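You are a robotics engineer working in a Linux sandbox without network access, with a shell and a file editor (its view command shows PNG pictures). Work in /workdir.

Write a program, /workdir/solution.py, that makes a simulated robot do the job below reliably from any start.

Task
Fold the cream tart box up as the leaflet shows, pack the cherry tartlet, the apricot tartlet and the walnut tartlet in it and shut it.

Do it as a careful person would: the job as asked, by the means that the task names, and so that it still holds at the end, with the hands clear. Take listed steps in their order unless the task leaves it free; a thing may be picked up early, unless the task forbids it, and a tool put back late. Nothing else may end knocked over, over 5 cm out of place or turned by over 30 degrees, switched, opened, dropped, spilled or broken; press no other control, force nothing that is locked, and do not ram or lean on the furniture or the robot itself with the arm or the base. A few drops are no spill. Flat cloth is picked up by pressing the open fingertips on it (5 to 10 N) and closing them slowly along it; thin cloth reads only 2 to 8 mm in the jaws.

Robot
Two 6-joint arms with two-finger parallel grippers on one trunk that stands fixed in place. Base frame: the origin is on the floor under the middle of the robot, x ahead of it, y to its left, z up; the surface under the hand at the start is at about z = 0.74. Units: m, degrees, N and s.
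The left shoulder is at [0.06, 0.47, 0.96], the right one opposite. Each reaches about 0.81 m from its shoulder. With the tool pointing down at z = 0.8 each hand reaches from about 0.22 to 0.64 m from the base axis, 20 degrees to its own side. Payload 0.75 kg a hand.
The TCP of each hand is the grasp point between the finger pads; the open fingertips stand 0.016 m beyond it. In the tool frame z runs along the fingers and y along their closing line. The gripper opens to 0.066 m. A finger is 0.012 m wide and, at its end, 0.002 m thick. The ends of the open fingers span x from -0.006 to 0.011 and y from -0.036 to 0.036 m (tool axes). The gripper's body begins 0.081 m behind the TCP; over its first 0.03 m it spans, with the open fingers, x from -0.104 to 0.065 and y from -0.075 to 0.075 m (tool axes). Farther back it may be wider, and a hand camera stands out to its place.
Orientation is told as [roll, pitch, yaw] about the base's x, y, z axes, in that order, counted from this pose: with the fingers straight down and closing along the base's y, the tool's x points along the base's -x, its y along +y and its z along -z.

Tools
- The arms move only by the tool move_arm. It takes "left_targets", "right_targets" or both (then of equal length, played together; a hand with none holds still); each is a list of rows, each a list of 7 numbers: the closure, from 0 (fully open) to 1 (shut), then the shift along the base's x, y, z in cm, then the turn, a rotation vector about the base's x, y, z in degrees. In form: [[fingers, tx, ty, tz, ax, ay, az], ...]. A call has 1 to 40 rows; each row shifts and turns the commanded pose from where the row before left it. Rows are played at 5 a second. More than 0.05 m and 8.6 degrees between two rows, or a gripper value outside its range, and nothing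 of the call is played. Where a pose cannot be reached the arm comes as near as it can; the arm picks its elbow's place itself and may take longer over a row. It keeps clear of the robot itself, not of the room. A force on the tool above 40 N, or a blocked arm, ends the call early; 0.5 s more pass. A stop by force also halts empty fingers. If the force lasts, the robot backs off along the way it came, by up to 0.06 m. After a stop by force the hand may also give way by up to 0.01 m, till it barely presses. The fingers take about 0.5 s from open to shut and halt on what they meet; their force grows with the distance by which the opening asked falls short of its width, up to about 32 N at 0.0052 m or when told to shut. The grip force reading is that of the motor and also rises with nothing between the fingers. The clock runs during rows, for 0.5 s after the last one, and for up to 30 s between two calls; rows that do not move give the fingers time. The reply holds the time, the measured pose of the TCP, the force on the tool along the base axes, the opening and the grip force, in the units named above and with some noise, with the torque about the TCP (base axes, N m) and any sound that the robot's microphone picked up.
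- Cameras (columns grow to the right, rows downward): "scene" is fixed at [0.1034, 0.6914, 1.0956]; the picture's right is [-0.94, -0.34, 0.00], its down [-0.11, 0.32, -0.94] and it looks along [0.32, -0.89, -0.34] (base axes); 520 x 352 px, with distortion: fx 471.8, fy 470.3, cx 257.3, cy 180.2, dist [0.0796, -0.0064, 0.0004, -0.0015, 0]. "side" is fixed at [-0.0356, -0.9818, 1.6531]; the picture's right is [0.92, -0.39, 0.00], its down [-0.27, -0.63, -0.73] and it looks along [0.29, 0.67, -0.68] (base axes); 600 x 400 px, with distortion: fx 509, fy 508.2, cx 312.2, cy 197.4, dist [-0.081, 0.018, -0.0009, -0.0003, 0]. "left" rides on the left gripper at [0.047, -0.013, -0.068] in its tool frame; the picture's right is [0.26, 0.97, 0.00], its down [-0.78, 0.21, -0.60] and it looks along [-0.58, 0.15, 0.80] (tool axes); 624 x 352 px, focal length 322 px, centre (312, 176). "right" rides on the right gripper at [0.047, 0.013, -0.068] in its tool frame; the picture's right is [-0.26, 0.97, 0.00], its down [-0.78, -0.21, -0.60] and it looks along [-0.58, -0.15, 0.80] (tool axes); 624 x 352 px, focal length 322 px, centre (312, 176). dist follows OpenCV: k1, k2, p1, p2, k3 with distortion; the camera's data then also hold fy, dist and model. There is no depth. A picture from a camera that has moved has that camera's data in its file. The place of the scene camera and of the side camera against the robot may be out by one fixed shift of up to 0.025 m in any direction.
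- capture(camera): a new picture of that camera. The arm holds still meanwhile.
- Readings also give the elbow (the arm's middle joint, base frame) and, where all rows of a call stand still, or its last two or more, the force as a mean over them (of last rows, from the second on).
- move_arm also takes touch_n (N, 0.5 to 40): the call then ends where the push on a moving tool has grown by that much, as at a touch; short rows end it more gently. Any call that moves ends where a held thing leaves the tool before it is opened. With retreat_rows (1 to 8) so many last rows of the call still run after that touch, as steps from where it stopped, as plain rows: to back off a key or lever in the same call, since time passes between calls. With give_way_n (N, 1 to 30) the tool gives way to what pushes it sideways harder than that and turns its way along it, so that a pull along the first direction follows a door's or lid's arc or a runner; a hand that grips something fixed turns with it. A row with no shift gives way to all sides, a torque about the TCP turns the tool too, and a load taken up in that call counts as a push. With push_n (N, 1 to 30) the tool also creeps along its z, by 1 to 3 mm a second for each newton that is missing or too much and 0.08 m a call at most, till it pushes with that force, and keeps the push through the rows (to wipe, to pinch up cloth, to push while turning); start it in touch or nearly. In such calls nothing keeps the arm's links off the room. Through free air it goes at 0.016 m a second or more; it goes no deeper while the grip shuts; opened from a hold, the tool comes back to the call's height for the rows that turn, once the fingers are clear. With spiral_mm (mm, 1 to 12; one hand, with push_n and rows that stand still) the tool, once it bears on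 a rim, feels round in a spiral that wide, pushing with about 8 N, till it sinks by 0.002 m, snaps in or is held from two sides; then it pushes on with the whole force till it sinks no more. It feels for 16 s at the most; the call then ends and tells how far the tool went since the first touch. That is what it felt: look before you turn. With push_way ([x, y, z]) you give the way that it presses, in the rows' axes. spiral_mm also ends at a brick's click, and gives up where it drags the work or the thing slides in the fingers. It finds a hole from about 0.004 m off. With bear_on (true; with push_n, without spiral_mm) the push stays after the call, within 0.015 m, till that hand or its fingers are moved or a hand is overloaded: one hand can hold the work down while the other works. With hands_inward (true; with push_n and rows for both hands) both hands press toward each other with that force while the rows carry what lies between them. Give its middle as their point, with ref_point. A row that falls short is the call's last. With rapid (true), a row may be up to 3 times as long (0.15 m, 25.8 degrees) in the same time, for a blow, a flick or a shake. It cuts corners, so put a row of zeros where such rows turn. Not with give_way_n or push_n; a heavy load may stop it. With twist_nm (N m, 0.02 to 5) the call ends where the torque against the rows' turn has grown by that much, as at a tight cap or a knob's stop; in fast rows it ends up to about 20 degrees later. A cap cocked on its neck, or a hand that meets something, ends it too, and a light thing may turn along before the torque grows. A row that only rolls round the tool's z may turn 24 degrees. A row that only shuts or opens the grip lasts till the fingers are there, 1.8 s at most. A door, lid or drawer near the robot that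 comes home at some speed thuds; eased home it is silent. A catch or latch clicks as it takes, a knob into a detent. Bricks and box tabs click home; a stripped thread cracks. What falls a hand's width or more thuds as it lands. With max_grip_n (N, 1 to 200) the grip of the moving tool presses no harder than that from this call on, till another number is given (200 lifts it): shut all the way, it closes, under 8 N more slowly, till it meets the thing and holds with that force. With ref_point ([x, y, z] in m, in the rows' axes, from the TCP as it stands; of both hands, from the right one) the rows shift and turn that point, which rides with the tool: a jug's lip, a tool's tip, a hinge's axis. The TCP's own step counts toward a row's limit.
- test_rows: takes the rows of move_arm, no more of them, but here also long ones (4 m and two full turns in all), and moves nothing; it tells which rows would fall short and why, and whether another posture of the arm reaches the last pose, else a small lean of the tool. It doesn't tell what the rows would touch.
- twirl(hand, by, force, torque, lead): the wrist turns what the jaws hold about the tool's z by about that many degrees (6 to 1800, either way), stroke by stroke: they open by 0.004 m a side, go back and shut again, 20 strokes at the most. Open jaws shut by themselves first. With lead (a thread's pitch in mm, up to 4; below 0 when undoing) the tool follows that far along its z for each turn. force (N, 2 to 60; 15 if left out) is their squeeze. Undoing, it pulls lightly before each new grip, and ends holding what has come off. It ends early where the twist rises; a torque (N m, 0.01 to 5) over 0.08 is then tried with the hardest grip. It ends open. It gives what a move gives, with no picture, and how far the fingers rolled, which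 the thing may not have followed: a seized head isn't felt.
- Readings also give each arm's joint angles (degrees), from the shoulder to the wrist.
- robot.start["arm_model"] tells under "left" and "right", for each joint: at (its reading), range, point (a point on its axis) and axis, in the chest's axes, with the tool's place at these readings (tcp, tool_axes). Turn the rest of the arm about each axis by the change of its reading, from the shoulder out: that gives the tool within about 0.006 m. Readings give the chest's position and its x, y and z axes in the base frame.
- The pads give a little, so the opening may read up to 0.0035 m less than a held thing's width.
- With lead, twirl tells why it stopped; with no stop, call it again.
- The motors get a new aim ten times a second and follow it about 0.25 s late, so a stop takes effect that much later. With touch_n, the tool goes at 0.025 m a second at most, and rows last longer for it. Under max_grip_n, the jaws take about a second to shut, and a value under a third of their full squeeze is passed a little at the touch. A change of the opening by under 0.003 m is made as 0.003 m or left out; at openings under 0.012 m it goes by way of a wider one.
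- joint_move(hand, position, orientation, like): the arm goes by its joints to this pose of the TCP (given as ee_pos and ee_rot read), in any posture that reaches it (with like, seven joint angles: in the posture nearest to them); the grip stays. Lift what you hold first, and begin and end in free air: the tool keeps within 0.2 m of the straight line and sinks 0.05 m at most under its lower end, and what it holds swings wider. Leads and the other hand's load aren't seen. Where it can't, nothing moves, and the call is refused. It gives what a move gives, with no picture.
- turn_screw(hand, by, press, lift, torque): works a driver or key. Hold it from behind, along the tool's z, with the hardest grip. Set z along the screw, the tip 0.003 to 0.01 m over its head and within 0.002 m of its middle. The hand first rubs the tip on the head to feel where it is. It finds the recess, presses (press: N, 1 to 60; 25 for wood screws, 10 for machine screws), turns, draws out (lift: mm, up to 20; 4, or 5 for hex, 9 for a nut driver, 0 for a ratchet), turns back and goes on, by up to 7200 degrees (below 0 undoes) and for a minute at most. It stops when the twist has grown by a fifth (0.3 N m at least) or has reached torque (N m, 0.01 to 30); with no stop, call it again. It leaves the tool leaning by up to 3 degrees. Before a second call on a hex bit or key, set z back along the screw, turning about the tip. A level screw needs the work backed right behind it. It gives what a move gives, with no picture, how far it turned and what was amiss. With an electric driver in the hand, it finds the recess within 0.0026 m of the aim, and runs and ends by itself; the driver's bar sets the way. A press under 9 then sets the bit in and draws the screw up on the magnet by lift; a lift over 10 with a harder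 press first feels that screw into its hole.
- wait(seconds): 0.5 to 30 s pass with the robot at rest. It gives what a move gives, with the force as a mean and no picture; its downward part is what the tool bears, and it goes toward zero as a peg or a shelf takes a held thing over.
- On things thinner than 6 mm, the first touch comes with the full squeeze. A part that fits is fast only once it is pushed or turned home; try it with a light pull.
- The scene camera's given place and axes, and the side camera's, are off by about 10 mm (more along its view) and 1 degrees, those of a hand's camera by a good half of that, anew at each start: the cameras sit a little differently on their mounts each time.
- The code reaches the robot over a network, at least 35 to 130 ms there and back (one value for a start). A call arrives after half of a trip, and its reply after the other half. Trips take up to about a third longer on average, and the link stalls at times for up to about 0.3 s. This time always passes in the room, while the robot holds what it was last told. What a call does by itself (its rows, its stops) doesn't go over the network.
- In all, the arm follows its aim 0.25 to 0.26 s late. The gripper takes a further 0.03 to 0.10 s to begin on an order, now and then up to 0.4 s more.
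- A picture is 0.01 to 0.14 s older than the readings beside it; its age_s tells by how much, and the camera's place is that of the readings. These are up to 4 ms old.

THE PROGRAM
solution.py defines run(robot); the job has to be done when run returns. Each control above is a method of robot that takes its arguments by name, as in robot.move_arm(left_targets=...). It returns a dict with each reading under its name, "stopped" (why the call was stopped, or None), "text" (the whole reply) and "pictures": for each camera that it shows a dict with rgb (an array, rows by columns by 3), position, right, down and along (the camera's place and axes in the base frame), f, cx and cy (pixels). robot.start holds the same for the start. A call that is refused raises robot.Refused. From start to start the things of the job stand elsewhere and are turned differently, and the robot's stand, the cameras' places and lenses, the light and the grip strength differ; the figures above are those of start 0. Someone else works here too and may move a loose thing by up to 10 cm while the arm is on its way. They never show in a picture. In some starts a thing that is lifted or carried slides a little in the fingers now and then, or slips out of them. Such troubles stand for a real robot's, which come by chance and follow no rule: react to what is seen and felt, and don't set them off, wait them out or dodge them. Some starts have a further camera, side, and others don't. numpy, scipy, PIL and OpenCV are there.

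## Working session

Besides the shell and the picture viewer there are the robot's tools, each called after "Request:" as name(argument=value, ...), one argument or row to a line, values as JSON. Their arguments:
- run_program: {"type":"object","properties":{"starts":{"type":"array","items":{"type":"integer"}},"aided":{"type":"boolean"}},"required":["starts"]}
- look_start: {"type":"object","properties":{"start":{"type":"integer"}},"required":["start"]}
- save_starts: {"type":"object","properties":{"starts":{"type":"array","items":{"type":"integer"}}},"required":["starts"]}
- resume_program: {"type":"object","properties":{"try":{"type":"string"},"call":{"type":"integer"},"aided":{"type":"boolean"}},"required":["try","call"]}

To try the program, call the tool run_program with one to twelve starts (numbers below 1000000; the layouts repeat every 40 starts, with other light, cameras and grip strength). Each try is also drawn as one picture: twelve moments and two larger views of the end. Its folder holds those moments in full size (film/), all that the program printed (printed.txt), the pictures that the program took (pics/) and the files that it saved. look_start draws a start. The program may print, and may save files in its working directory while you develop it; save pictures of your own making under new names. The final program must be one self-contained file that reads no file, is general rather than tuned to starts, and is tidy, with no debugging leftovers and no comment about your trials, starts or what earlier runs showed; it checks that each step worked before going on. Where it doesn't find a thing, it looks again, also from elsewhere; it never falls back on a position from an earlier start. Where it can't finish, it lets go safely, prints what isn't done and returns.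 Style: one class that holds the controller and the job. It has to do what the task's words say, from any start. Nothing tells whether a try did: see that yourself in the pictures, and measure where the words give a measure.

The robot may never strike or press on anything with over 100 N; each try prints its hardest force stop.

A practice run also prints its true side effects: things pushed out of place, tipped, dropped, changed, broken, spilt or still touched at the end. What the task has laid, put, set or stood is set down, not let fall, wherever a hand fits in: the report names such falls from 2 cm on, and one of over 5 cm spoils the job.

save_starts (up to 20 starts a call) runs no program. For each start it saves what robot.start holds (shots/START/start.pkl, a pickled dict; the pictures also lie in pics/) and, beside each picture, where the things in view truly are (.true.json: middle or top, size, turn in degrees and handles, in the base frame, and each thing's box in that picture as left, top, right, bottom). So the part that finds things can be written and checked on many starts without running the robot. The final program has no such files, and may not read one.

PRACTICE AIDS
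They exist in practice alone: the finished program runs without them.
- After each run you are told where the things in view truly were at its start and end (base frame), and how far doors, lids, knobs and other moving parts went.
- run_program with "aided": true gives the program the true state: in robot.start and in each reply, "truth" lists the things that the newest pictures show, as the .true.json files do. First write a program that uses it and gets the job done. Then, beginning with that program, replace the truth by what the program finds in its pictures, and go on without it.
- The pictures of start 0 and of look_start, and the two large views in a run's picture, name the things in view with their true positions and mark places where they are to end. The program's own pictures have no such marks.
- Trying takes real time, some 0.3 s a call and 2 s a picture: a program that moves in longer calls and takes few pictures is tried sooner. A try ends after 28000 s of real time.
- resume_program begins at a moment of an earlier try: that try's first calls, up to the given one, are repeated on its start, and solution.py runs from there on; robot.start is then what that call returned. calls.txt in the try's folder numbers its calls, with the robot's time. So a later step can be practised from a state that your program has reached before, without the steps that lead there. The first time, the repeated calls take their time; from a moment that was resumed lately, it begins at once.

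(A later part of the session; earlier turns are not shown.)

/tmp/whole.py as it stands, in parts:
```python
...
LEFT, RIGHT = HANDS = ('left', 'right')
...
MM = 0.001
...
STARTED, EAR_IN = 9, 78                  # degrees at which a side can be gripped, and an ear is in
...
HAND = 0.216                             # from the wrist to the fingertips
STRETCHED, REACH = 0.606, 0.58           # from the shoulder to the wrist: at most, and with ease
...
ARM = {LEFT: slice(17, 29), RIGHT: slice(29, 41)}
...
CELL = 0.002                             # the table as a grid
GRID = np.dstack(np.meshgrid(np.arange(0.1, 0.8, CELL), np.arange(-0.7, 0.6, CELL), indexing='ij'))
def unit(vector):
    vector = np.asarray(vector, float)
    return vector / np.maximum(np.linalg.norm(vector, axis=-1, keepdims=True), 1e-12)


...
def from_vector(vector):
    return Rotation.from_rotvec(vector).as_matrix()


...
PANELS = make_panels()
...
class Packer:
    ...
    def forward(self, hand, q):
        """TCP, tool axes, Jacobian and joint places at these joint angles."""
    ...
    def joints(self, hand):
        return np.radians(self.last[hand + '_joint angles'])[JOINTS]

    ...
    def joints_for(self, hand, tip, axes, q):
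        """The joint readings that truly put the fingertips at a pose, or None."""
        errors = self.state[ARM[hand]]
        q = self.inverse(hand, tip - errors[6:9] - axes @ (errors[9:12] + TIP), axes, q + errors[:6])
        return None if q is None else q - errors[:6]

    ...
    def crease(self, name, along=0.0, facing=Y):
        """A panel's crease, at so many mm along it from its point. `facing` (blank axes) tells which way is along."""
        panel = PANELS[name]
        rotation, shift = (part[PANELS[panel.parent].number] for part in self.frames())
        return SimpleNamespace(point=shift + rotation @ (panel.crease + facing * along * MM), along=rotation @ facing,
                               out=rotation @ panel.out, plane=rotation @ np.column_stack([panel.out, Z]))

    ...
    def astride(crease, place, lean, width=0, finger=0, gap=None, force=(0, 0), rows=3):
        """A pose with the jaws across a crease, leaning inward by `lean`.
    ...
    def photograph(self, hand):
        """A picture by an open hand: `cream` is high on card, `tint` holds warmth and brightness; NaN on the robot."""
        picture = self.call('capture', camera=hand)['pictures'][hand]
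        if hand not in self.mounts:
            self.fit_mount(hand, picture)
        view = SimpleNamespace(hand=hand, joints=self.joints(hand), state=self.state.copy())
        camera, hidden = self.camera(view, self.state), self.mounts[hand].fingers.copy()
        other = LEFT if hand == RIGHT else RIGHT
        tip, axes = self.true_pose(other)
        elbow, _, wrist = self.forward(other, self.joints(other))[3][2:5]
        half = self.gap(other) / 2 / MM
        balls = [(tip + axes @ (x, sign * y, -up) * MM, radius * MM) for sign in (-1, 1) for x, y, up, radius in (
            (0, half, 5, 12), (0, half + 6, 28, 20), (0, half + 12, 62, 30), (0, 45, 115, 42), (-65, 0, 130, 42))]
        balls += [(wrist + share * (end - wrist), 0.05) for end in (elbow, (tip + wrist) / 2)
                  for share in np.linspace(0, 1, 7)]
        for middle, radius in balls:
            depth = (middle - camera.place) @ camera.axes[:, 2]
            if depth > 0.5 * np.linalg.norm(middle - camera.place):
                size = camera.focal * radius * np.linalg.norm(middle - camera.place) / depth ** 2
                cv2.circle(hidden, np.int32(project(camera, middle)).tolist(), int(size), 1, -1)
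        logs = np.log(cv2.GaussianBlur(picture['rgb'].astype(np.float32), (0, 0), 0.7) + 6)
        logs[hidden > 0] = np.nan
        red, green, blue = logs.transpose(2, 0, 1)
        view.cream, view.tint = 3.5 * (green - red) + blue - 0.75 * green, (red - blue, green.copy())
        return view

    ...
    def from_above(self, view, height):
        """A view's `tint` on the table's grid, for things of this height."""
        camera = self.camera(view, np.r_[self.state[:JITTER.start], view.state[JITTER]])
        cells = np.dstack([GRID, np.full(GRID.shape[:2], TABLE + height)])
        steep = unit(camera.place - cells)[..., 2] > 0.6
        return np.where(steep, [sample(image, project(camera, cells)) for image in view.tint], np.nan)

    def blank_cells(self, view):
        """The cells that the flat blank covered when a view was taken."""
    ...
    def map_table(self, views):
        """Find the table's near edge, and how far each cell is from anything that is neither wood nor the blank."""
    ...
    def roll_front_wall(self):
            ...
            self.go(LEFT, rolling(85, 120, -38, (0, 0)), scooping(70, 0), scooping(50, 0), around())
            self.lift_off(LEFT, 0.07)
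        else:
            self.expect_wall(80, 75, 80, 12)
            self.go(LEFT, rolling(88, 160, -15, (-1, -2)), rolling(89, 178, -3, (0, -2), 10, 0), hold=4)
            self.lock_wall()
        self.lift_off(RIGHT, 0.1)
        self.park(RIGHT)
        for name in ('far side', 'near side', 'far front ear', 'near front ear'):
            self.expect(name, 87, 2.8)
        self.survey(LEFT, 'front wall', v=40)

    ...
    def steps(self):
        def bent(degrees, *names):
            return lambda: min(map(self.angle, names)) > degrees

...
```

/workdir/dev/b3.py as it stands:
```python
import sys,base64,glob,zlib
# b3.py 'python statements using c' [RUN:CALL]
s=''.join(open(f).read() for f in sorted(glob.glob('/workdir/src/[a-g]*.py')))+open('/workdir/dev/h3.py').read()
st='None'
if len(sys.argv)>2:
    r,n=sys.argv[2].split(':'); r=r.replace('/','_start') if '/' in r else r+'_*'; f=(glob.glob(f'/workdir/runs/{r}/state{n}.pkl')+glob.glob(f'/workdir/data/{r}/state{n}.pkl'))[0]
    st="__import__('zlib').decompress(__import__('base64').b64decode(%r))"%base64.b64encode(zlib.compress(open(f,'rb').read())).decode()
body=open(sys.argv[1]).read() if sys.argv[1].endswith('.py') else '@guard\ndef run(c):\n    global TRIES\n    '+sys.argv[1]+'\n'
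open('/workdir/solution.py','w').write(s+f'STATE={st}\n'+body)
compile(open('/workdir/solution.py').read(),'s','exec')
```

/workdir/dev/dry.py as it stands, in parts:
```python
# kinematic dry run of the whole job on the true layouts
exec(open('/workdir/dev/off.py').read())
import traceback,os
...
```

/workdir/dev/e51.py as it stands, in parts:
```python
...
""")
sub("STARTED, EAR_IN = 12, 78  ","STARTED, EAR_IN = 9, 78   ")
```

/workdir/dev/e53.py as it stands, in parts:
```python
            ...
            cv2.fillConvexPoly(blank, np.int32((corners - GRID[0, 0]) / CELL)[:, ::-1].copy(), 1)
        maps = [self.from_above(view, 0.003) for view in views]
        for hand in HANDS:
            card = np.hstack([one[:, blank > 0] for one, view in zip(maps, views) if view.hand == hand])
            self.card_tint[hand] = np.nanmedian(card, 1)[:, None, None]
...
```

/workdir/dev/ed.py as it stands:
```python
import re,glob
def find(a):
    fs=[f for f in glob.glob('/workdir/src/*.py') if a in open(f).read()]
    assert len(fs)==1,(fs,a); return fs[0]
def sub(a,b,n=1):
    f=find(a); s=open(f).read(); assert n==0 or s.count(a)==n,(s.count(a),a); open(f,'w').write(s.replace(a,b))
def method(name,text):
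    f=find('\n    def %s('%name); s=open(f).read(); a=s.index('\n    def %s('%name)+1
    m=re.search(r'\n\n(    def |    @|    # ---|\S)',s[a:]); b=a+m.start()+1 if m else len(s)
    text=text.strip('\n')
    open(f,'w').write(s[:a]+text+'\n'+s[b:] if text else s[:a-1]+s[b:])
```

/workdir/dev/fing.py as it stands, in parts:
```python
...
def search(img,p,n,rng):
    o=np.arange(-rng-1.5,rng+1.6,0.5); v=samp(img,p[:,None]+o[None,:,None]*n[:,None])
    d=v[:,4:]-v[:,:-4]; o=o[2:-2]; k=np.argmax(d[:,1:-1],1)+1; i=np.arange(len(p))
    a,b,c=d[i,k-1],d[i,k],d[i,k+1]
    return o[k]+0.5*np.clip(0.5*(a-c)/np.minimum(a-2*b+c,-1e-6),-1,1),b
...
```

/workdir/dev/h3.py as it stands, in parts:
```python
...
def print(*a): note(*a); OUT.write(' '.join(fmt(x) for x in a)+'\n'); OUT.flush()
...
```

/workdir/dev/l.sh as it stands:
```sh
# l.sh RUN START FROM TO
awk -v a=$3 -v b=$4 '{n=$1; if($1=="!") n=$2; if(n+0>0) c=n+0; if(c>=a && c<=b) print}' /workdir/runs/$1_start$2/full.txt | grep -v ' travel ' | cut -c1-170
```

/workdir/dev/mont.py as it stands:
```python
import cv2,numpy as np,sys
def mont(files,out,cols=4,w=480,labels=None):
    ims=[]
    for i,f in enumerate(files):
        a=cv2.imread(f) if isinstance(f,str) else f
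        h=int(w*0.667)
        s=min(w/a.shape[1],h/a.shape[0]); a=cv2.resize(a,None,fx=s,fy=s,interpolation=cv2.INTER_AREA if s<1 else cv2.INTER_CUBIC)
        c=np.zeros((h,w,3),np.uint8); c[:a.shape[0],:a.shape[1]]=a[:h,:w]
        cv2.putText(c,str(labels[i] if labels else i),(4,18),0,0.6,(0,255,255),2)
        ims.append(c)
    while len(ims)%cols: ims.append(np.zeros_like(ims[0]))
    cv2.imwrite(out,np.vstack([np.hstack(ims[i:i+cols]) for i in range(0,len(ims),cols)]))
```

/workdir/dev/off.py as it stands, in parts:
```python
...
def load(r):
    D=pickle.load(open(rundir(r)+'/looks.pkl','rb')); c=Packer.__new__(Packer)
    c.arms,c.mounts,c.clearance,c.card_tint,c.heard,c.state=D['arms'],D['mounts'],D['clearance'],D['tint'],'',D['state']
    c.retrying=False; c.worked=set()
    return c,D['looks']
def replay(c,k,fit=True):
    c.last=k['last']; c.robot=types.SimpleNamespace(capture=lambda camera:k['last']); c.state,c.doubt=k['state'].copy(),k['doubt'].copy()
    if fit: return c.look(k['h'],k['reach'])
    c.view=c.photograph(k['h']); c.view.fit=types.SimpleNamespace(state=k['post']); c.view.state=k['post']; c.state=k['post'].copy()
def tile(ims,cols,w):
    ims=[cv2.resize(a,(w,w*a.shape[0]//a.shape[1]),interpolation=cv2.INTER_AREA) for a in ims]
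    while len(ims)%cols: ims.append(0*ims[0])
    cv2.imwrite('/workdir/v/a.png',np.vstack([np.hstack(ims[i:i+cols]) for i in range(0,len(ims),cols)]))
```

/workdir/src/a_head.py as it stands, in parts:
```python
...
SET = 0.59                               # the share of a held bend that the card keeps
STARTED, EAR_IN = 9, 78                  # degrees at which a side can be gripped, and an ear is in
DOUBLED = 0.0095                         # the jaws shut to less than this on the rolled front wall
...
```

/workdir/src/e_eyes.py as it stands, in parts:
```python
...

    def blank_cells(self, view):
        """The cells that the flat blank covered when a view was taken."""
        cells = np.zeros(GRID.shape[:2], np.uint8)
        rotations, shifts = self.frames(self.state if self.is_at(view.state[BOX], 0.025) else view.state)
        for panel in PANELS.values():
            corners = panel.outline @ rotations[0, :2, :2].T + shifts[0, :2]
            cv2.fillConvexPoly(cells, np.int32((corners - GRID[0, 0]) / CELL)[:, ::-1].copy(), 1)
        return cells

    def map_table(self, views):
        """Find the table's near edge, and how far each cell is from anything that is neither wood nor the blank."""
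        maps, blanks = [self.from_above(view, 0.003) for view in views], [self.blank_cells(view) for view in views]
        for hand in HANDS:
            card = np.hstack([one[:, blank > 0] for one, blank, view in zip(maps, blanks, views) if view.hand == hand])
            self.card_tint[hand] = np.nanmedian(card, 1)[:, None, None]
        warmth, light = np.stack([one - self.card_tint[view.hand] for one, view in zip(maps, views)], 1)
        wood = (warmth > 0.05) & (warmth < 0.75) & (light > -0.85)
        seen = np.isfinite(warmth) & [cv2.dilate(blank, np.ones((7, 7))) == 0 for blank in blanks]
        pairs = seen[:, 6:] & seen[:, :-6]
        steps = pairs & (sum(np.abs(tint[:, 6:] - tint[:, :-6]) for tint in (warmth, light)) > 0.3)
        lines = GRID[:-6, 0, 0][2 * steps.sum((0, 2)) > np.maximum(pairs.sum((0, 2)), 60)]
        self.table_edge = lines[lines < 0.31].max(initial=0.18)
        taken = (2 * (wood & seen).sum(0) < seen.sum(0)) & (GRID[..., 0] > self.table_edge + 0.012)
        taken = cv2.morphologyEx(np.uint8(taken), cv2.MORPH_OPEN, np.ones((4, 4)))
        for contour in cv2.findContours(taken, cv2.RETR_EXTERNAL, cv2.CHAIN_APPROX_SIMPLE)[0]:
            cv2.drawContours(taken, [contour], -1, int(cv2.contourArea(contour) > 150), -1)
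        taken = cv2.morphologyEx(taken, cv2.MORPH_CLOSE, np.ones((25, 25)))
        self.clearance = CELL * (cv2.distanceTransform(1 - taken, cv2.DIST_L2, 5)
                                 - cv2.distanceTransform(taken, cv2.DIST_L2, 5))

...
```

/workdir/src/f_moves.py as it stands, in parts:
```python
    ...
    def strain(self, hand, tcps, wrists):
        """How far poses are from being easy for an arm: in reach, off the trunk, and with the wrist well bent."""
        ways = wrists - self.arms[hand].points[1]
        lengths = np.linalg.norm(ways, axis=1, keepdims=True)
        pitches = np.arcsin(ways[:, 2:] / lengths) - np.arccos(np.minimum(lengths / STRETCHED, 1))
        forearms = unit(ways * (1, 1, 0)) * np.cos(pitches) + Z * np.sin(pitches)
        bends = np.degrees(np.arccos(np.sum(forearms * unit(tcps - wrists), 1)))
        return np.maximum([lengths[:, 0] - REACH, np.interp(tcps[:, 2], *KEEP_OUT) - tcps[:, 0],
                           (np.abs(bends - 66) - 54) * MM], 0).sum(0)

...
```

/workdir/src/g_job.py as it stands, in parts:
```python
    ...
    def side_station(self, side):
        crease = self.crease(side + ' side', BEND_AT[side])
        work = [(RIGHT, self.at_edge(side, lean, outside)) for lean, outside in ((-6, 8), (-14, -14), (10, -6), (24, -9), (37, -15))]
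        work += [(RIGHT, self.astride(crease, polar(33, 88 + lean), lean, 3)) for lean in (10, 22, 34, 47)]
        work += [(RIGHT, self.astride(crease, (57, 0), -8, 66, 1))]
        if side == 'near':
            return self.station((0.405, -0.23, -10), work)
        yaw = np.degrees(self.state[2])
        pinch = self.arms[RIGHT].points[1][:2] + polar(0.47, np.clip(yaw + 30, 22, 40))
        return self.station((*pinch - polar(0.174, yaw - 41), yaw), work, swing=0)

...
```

View /workdir/v/a.png

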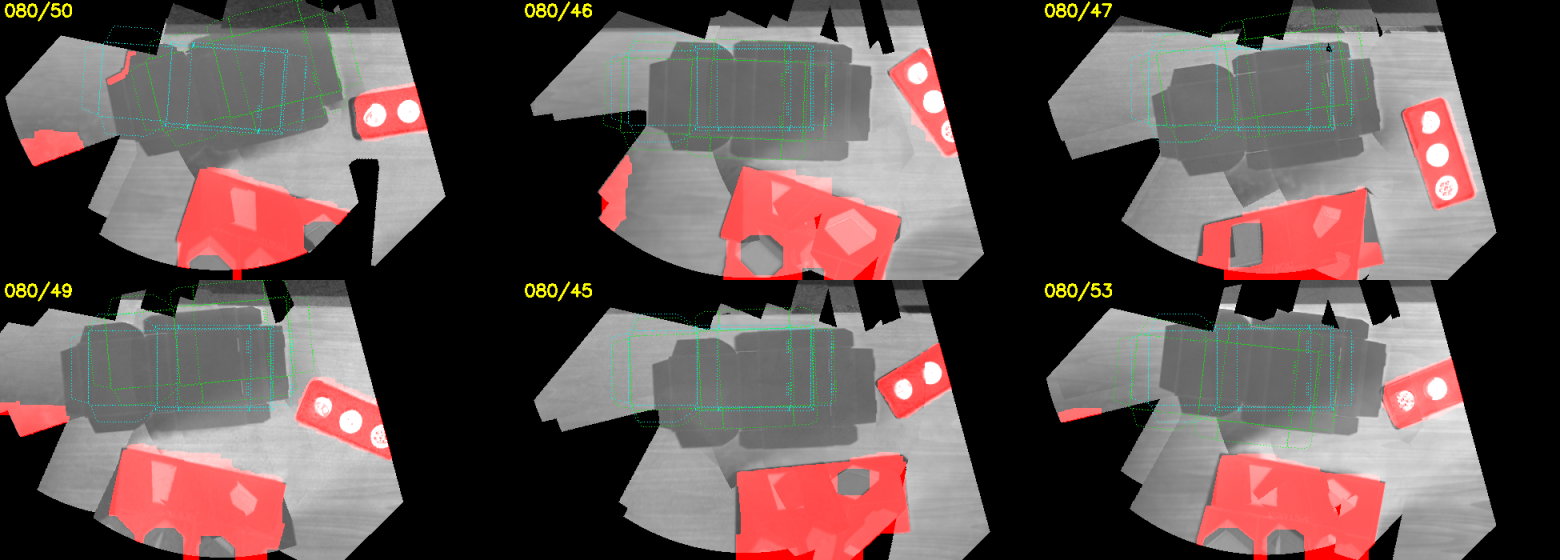

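```bash
cd /workdir && cat > dev/an13.py <<'E'
exec(open('/workdir/dev/off.py').read())
ims=[]
for r in sys.argv[1:]:
    c,K=load(r); V=[]; R=[]
    for k in K:
        if k['n']<=17: replay(c,k,False); V.append(c.view); R.append(k['last']['pictures'][k['h']]['rgb'])
    c.map_table(V)
    for i in (0,2):
        v=V[i]; t=v.tint; m=c.from_above(v,0.003)-c.card_tint[v.hand]; v.tint=[np.float32(R[i][...,j])+0*v.cream for j in (2,1,0)]
        im=np.uint8(np.nan_to_num(c.from_above(v,0.003)).transpose(1,2,0)).copy(); v.tint=t
        cv2.drawContours(im,cv2.findContours(np.uint8(c.clearance<0),1,2)[0],-1,(0,0,255),1)
        a=(c.clearance<0)&(GRID[...,1]<-0.42); b=(c.clearance<-0.01)&(GRID[...,0]>0.55)&(abs(GRID[...,1]+.1)<0.15)
        print(r,i,[np.nanpercentile(m[:,x],[10,50,90],axis=1).T.round(2).tolist() if np.isfinite(m[0,x]).any() else None for x in(a,b)])
        ims.append(im)
tile(ims,4,400)
E
python3 dev/an13.py 080/50 080/46 080/49 080/53; cat > dev/an14.py <<'E'
exec(open('/workdir/dev/off.py').read())
c,K=load('080/50'); k=[k for k in K if k['n']==58][0]; replay(c,k,False)
cr=c.crease('near side',112); q=c.joints(RIGHT); outside=-10
for lean,gap in ((0,45),(17,45),(30,45),(36,45),(43,45),(43,53),(43,33),(30,33),(17,33),(4,33)):
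    g=c.astride(cr,(1.5+outside,0),lean,gap,-1); r=c.joints_for(RIGHT,g.tip,g.axes,q); q=q if r is None else r
    print(lean,gap,None if r is None else np.degrees(r).round(),np.linalg.norm(g.tip-HAND*g.axes[:,2]-c.arms[RIGHT].points[1]).round(3))
E
python3 dev/an14.py
```

```text
080/50 0 [[[-0.05, -0.0, 0.04], [-0.04, 0.02, 0.06]], [[-0.15, -0.13, 0.13], [-0.26, 0.01, 0.09]]]
080/50 2 [None, [[-0.15, -0.09, 0.18], [-0.43, -0.17, -0.01]]]
080/46 0 [[[-0.01, 0.02, 0.05], [0.02, 0.06, 0.1]], [[-0.07, -0.05, 0.26], [-0.39, -0.1, -0.03]]]
080/46 2 [None, [[-0.06, -0.03, 0.28], [-0.45, -0.12, 0.01]]]
080/49 0 [[[-0.07, -0.0, 0.04], [0.04, 0.09, 0.16]], [[-0.08, -0.05, 0.26], [-0.6, -0.1, -0.03]]]
080/49 2 [None, [[-0.09, -0.06, 0.21], [-0.67, -0.17, -0.07]]]
080/53 0 [[[0.01, 0.03, 0.04], [-0.0, 0.03, 0.05]], [[-0.09, -0.07, 0.23], [-0.34, -0.08, -0.02]]]
080/53 2 [None, [[-0.11, -0.08, 0.23], [-0.25, 0.03, 0.1]]]
0 45 [61. 52. 66.  3. 61. -5.] 0.537
17 45 [ 54.  55.  60.  21.  69. -18.] 0.552
30 45 [ 50.  60.  53.  32.  79. -25.] 0.567
36 45 [ 48.  63.  48.  36.  84. -26.] 0.575
43 45 None 0.584
43 53 None 0.583
43 33 None 0.586
30 33 [ 49.  61.  52.  31.  79. -25.] 0.569
17 33 [ 54.  56.  59.  21.  70. -19.] 0.553
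4 33 [59. 52. 65.  8. 62. -9.] 0.541
```

View /workdir/v/a.png

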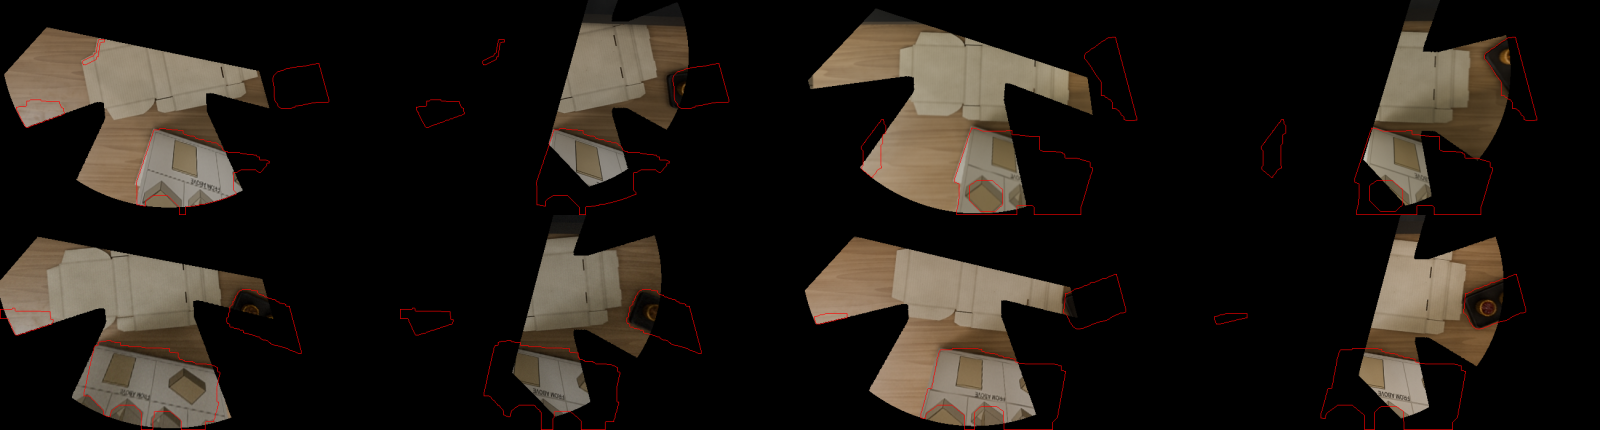

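```bash
cd /workdir && cat >> dev/an14.py <<'E'
print(np.degrees(c.arms[RIGHT].limits).round().T, c.arms[RIGHT].points)
for e in (90,60,48,40,30,20,10,0):
    q=np.radians([0,60,e,0,60,0]); P=c.forward(RIGHT,q)[3]; print(e,np.linalg.norm(P[4]-P[1]).round(3),(P[4]-P[1]).round(3))
print(c.state[ARM[RIGHT]])
E
python3 dev/an14.py | tail -18
```

```text
17 33 [ 54.  56.  59.  21.  70. -19.] 0.553
4 33 [59. 52. 65.  8. 62. -9.] 0.541
[[-175. -104.    2. -175. -105. -175.]
 [ 175.   70.  178.  175.  126.  175.]] [[ 0.06  -0.47   0.912]
 [ 0.06  -0.47   0.96 ]
 [ 0.158 -0.267  1.167]
 [ 0.245 -0.088  1.151]
 [ 0.288  0.002  1.142]
 [ 0.287 -0.001  1.038]]
90 0.468 [ 0.44  -0.    -0.161]
60 0.552 [ 0.549 -0.    -0.052]
48 0.575 [ 0.575 -0.     0.006]
40 0.587 [ 0.585 -0.     0.046]
30 0.598 [ 0.59  -0.     0.098]
20 0.604 [ 0.585 -0.     0.151]
10 0.606 [ 0.572 -0.     0.201]
0 0.603 [ 0.549 -0.     0.248]
[ 0.007  0.002  0.006 -0.057  0.016 -0.081  0.001  0.006  0.001 -0.     0.    -0.   ]
```

```bash
cd /workdir && sh dev/l.sh 080 46 59 116 | cut -c1-125; echo; sh dev/l.sh 080 47 50 62 | cut -c1-125
```

```text
59 LOOK r  156/176 [4.2 5.7 0.5] 
S1 @59 t124 [388 -295 -7] err[4 6 0] fs=80
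61 LOOK r  56/57 [5 5.8 0.4] 
62 come_down r [-130 110 12] e [1 -2 -1] F [1 1 2] g 46.9 | [-4 -6 0]   
63 settle r [-130 112 14] e [1 0 0] F [-1 0 -4] g 46.9 | [-4 -6 0]   
64 pinch_up r [-131 111 4] e [0 -1 0] F [1 0 7] g 47.1 | [-4 -6 0]   
65 pinch_up r [-113 111 4] e [4 -1 0] F [-4 -4 2] g 47.3 | [2 -9 -1]   
66 pinch_up r [-113 111 3] e [0 -1 1] F [-4 -6 24] g 47.3 | [2 -9 -1]  nfe=2 
67 pinch_up r [-113 111 3] e [0 -1 1] F [-4 -7 26] g 46.7 | [2 -9 -1]   
68 pinch_up r [-112 112 7] e [0 0 3] F [-7 -9 30] g 46.6 | [2 -9 -1]  ns=8 nfe=4 
69 pinch_up r [-111 112 11] e [0 0 3] F [-9 -10 29] g 46.2 | [2 -9 -2]  ns=16 nfe=8 
70 pinch_up r [-109 113 17] e [-1 1 3] F [-10 -9 30] g 44.0 | [2 -9 -1] 2 FW=2 BW=-2 ns=34 
72 pinch_up r [-106 114 20] e [0 2 3] F [-10 -8 29] g 43.9 | [3 -8 -1] 2 ns=41 
74 pinch_up r [-103 113 24] e [1 1 1] F [-1 1 -3] g 32.8 | [4 -8 -1]  FW=1 BW=-0 ns=8 nfe=-0 
75 lift_off r [-103 113 49] e [1 1 0] F [0 1 -4] g 32.8 | [4 -8 -1]   
77 LOOK r  75/79 [4.2 5 1] fs+2~1 ns+2~2
78 come_down r [-123 19 19] e [1 -1 1] F [0 0 2] g 65.8 | [-4 -5 -1]   
79 bend_side r [-67 21 32] e [1 1 1] F [-4 -2 2] g 0.0 | [46 -7 0]  ns=12 
While trying to raise the near side: the right hand holds no card.
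80 withdraw r [-30 22 76] e [0 2 0] F [0 -1 -3] g 16.0 | [46 -7 0]   
83 LOOK r  130/158 [5.2 4.7 0.4] ns+2~3
86 LOOK r  55/65 [6.6 5.5 0.3] ns+2~3
87 take_far_ r [92 31 25] e [-1 1 0] F [1 0 2] g 34.0 | [-6 -6 0]   
88 grip_card r [92 30 24] e [-1 0 -1] F [8 5 0] g 2.0 | [-14 -6 0]   
89 carry_box r [36 35 25] e [1 1 0] F [7 4 0] g 2.0 | [-70 -2 1]   
90 let_go r [100 30 65] e [1 0 1] F [0 0 -3] g 29.9 | [-15 -5 0]   
92 LOOK r  157/177 [6 4.9 0.1] ns+3~2
94 LOOK r  78/82 [5.4 4.7 0.2] ns+2~1
95 come_down r [-122 20 18] e [1 0 0] F [0 1 2] g 66.0 | [-5 -5 0]   
96 bend_side r [-61 21 44] e [8 1 15] F [-3 -4 21] g 10.2 | [33 -4 0]  ns=90 
98 bend_side r [-97 20 43] e [5 0 3] F [2 3 0] g 2.7 | [7 -6 -1]  ns=75 
99 carry_box r [-126 51 43] e [6 -1 3] F [-1 -4 2] g 2.4 | [-23 29 0]  ns=77 
100 let_go r [-104 21 82] e [4 0 2] F [0 -2 -3] g 30.4 | [8 -5 -2]  ns=52 
102 LOOK r  138/150 [5.8 5.6 0.4] 
104 LOOK r  66/69 [7 5.5 0.3] 
105 take_far_ r [94 30 24] e [1 0 -1] F [0 0 2] g 34.0 | [-6 -6 0]   
106 grip_card r [93 29 24] e [0 -1 -1] F [5 4 -1] g 2.0 | [-13 -7 0]   
107 carry_box r [118 -7 26] e [2 0 1] F [-6 -3 1] g 2.0 | [11 -43 0] 1  
108 let_go r [100 29 65] e [2 0 1] F [0 0 -4] g 29.9 | [-14 -7 0]   
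110 LOOK r  134/141 [6.9 5.5 0.1] 
112 LOOK r  65/72 [6.4 5.4 0.3] 
113 come_down r [-106 19 37] e [-1 -1 0] F [1 0 2] g 66.0 | [-6 -6 0]   
114 bend_side r [-70 21 26] e [5 1 3] F [-2 -3 6] g 2.0 | [-2 -5 0]  ns=135 
116 bend_side r [-100 20 35] e [0 0 3] F [0 1 7] g 2.0 | [-3 -5 0]  ns=83 

51 LOOK r  54/60 [-2.6 3.3 0.3] 
52 come_down r [-131 110 12] e [0 -2 -2] F [0 -1 1] g 46.9 | [3 -3 0]   
53 settle r [-129 114 14] e [1 2 0] F [0 -1 -3] g 46.9 | [3 -3 0]   
54 settle r [-131 112 13] e [0 0 0] F [3 5 -3] g 46.9 | [3 -3 0]   
55 pinch_up r [-130 112 4] e [1 0 0] F [-1 -5 4] g 47.1 | [3 -3 0]   
56 pinch_up r [-112 112 3] e [5 0 0] F [-1 -2 1] g 46.9 | [11 -4 -1]   
57 pinch_up r [-112 112 2] e [0 0 0] F [-2 -5 21] g 46.9 | [11 -4 -1]   
58 pinch_up r [-114 111 3] e [-2 -1 1] F [-3 -2 14] g 41.0 | [11 -5 -1]   
59 pinch_up r [-113 112 7] e [-2 0 3] F [-6 -9 28] g 41.0 | [11 -5 -2]  ns=9 
60 pinch_up r [-99 111 4] e [11 -1 -4] F [0 -1 14] g 0.0 | [6 -4 0]  ns=0 
61 lift_off r [-109 113 58] e [0 1 0] F [0 -1 -3] g 0.0 | [4 -5 0]   
While trying to raise the near side: the ear slipped from the fingertips.
62 withdraw r [-95 114 117] e [0 1 1] F [0 0 -3] g 16.0 | [4 -5 0]   
```

```bash
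cd /workdir && cat > dev/an15.py <<'E'
import re,glob,sys
for r in sys.argv[1:]:
  for f in sorted(glob.glob(f'/workdir/data/{r}_*/full.txt')):
    A={'fs':0,'ns':0}; out=[]; side='fs'; peak=0; g=[]; inb=False
    for l in open(f):
        if l.startswith('S1 '): side='ns'; out.append('|')
        if l.startswith('S2 '): break
        w=l.split()
        if len(w)>2 and w[1]=='bend_side' and not inb: out.append('pk%d g%s set%d'%(peak,g[-2] if len(g)>1 else '',A[side])); peak=0; g=[]
        inb=len(w)>2 and w[1]=='bend_side'
        if '|' in l:
            for k,v in re.findall(r'\b(fs|ns)=(-?\d+)',l): A[k]=int(v)
        if len(w)>2 and w[1]=='pinch_up': peak=max(peak,A[side]); g.append(re.search(r' g (\S+)',l)[1])
        if l.startswith('While'): out.append('!'+l.split(':')[1][5:14]+' pk%d'%peak); peak=0
    print(f.split('/')[3].replace('_start','/'),*out)
E
python3 dev/an15.py 079 080
```

```text
079/15 pk31 g43.5 set16 | pk41 g43.3 set17
079/2 pk31 g43.6 set16 | pk40 g43.2 set16
079/20 pk32 g43.6 set17 | pk40 g43.9 set15
079/24 pk31 g43.5 set16 | pk41 g43.3 set17
079/30 pk32 g43.6 set16 | pk40 g44.0 set15
079/31 pk32 g43.6 set16 | pk41 g43.0 set16
080/42 pk32 g43.4 set17 | pk39 g43.7 set15
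080/45 pk32 g43.5 set16 | pk37 g43.8 set14
080/46 pk30 g43.5 set15 | pk41 g43.9 set8 !right han pk0 pk0 g set12 pk0 g set52
080/47 pk32 g43.5 set16 | !ear slipp pk9 pk41 g43.1 set16
080/49 pk32 g43.5 set17 | pk41 g43.2 set16
080/50 pk32 g43.7 set16 | !right arm pk33
080/53 pk32 g43.5 set16 | pk41 g43.0 set17
080/56 pk32 g43.6 set16 | pk41 g43.2 set17
```

```bash
cd /workdir && cat > dev/an16.py <<'E'
import pickle,glob,numpy as np,sys
for r in sys.argv[1:]:
  for f in sorted(glob.glob(f'/workdir/data/{r}_*/looks.pkl')):
    K=pickle.load(open(f,'rb'))['looks']
    print(f.split('/')[3].replace('_start','/'),*['%d/%d'%(57.3*k['post'][i],57.3*k['truth'][i]) for k in K for i in (9,13) if 0.05<k['truth'][i]<0.5],end='; ')
E
python3 dev/an16.py 076 079 080
```

```text
076/14 4/6 4/6 21/19 18/17 15/16 15/16 14/16 17/16; 076/2 16/15 18/16; 076/24 18/15 17/17 17/16 16/16 16/16 18/16; 076/3 16/15 17/17 18/16 17/16 17/16 18/16; 076/31 19/15 17/17 17/16 18/16 18/16 20/16; 076/4 18/15 18/17 16/17 16/17 16/17 18/17; 079/15 15/15 19/16; 079/2 16/15 17/16; 079/20 15/15 16/15; 079/24 15/15 17/16; 079/30 16/15 17/15; 079/31 20/15 19/16; 080/42 16/15 17/15; 080/45 15/15 16/14; 080/46 15/14 10/8 14/12 14/12 15/12 14/12; 080/47 15/15 19/16; 080/49 17/15 18/16; 080/50 16/15 11/15 28/15 12/15 12/15 12/15 28/15 11/15 12/15; 080/53 16/15 19/17; 080/56 16/15 18/16; 
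```

```bash
cd /workdir && cat > dev/e54.py <<'E'
from ed import *
sub("STARTED, EAR_IN = 9, 78 ","STARTED, EAR_IN = 12, 78")
method('blank_cells','''    def blank_cells(self, *states):
        """The cells that the flat blank covers by any of these estimates."""
        cells = np.zeros(GRID.shape[:2], np.uint8)
        for state in states:
            for panel in PANELS.values():
                corners = panel.outline @ from_vector(state[2] * Z)[:2, :2].T + state[:2]
                cv2.fillConvexPoly(cells, np.int32((corners - GRID[0, 0]) / CELL)[:, ::-1].copy(), 1)
        return cells
''')
sub("""        maps, blanks = [self.from_above(view, 0.003) for view in views], [self.blank_cells(view) for view in views]
""","""        maps = [self.from_above(view, 0.003) for view in views]
        blanks = [self.blank_cells(view.state, self.state) for view in views]
""")
sub("""        for contour in cv2.findContours(taken, cv2.RETR_EXTERNAL, cv2.CHAIN_APPROX_SIMPLE)[0]:
            cv2.drawContours(taken, [contour], -1, int(cv2.contourArea(contour) > 150), -1)
""","""        for contour in cv2.findContours(taken, cv2.RETR_EXTERNAL, cv2.CHAIN_APPROX_SIMPLE)[0]:
            patch = cv2.drawContours(0 * taken, [contour], -1, 1, -1)
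            sharp = np.sum(patch[3:-3] * steps.any(0)) > 0.04 * patch.sum()    # unlike glare
            taken[patch > 0] = sharp and patch.sum() > 180
""")
sub("""        pitches = np.arcsin(ways[:, 2:] / lengths) - np.arccos(np.minimum(lengths / STRETCHED, 1))
        forearms = unit(ways * (1, 1, 0)) * np.cos(pitches) + Z * np.sin(pitches)
""","""        rises, crooks = np.arcsin(ways[:, 2:] / lengths), np.arccos(np.minimum(lengths / STRETCHED, 1))
        forearms = unit(ways * (1, 1, 0)) * np.cos(rises - crooks) + Z * np.sin(rises - crooks)
""")
sub("""                           (np.abs(bends - 66) - 54) * MM], 0).sum(0)""","""                           (np.abs(bends - 66) - 54) * MM, (16 - np.degrees(rises + crooks)[:, 0]) * 3 * MM], 0).sum(0)""")
sub("""in reach, off the trunk, and with the wrist well bent.""","""in reach, off the trunk, and off the joints' limits.""")
sub("(24, -9), (37, -15))]","(24, -9), (42, -15))]")
E
PYTHONPATH=dev python3 dev/e54.py; python3 dev/map.py 080/{50,46,49,53,42,56} 079/{15,20,24,30,31} 074/14; (python3 dev/dry.py $(seq 0 19) | grep -v '| $' | cut -c1-200) & python3 dev/dry.py $(seq 20 39) | grep -v '| $' | cut -c1-200; wait
```

```text
080/50 [265 -89  14] [ 395 -230   -6] [ 360 -230    0] [ 320 -115    0] [345 -70   0]
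080/46 [ 349 -132   -2] [ 395 -230   -6] [ 360 -230    0] [ 320 -115    0] [345 -70   0]
080/49 [ 253 -117    5] [ 405 -230  -10] [ 360 -230    0] [ 320 -165    0] [355 -90   0]
080/53 [ 363 -154   -6] [ 395 -230  -10] [ 360 -230    0] [ 320 -115    0] [345 -70   0]
080/42 [ 435 -151  -28] [ 405 -230  -10] [ 360 -230    0] [ 330 -145   -4] [345 -70   0]
080/56 [ 309 -141    4] [ 395 -180   -6] [ 360 -230    0] [ 320 -145    0] [345 -70   0]
079/15 [ 394 -163  -13] [ 445 -240  -10] [ 360 -230    0] [ 340 -155    0] [345 -70   0]
079/20 [ 343 -173  -13] [ 395 -220  -10] [ 360 -230    0] [ 320 -175    0] [345 -80   0]
079/24 [265 -89  14] [ 395 -230   -6] [ 360 -230    0] [ 320 -115    0] [345 -70   0]
079/30 [ 316 -181    0] [ 405 -230  -10] [ 360 -230    0] [ 330 -185   -8] [ 365 -110   -4]
079/31 [262 -95  16] [ 395 -230  -10] [ 360 -230    0] [ 320 -115    0] [345 -70   0]
074/14 [ 398 -245    1] [ 405 -240  -10] [ 360 -260    0] [ 320 -225    4] [ 325 -140    8]
20 | fold_side.bend_side/sweep=4 fold_side.bend_side/rkeep=4 roll_fron/lobst=-23
21 | roll_fron/lobst=-5
23 | fold_side.bend_side/rkeep=4
24 | pack_tart.come_down/lkeep=8 pack_tart/lkeep=32
25 | fold_side.bend_side/sweep=-4 fold_side.bend_side/rkeep=4
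26 | fold_side.bend_side/sweep=-4 fold_side.bend_side/rkeep=4 roll_fron/lobst=-4 pack_tart.come_down/lkeep=9 pack_tart/lkeep=33
29 | roll_fron/lobst=-21
30 | park/sweep=5
34 | fold_side.bend_side/sweep=-4 fold_side.bend_side/rkeep=4 roll_fron/lobst=-16
37 | fold_side.bend_side/rkeep=4 start_fro/lobst=-6 roll_fron/lobst=-4
38 | fold_side.bend_side/sweep=-2 fold_side.bend_side/rkeep=4 roll_fron/lobst=3 pack_tart.come_down/lkeep=19 pack_tart/lkeep=43
288 2251
2 | roll_fron/lobst=-4
4 | fold_side.bend_side/sweep=-4 fold_side.bend_side/rkeep=4 roll_fron.bring_box/sweep=2 fold_on_l.roll_in/rj46=168
6 | fold_side.bend_side/sweep=1 fold_side.bend_side/rkeep=4
9 | park/sweep=3 fold_side.bring_box/rkeep=3 fold_side.bend_side/sweep=-4 fold_side.bend_side/rkeep=4 roll_fron/lobst=-2
10 | fold_side.bend_side/sweep=-4 fold_side.bend_side/rkeep=4
11 | pack_tart.come_down/lkeep=21 pack_tart/lkeep=45
12 | fold_side.bend_side/rkeep=4
13 | fold_side.bend_side/sweep=-4 fold_side.bend_side/rkeep=4
14 | fold_side.bend_side/rjump=32 crease_wa/lobst=-2 roll_fron.bring_box/sweep=-7 fold_on_l.roll_in/rj46=170 shut_lid/ljump=27
15 | start_fro/lobst=-5 roll_fron/lobst=-14
16 | park/sweep=-5 fold_side.bend_side/rkeep=4 roll_fron/lobst=4
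18 | fold_side.bend_side/sweep=6 fold_side.bend_side/rkeep=4 crease_wa/lobst=4 roll_fron/lobst=-1
288 2279
```

View /workdir/v/a.png

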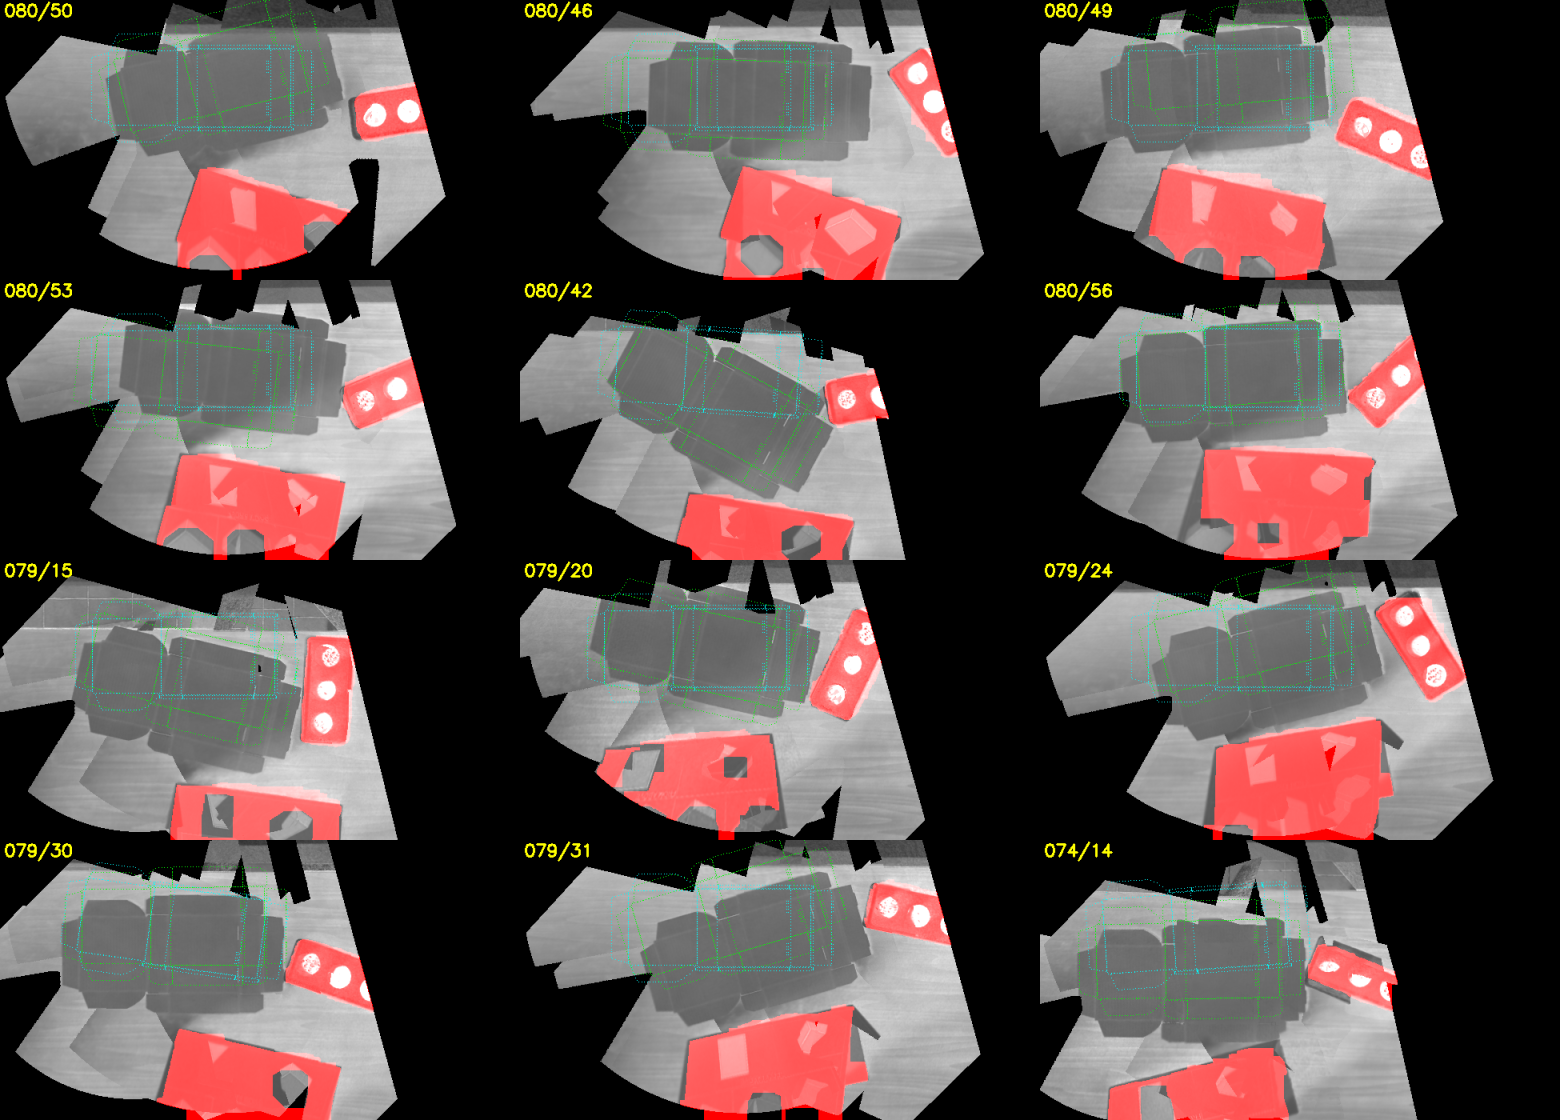

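```bash
cd /workdir && sed -i 's/(24, -9), (42, -15))\]/(24, -9), (37, -15))]/' src/g_job.py && python3 dev/map.py 080/{50,56} 079/24 && python3 dev/b3.py 'TRIES=4; c.job()'
```

```text
080/50 [265 -89  14] [ 395 -230   -6] [ 360 -230    0] [ 320 -115    0] [345 -70   0]
080/56 [ 309 -141    4] [ 395 -160   -6] [ 360 -230    0] [ 320 -145    0] [345 -70   0]
079/24 [265 -89  14] [ 395 -230   -6] [ 360 -230    0] [ 320 -115    0] [345 -70   0]
```

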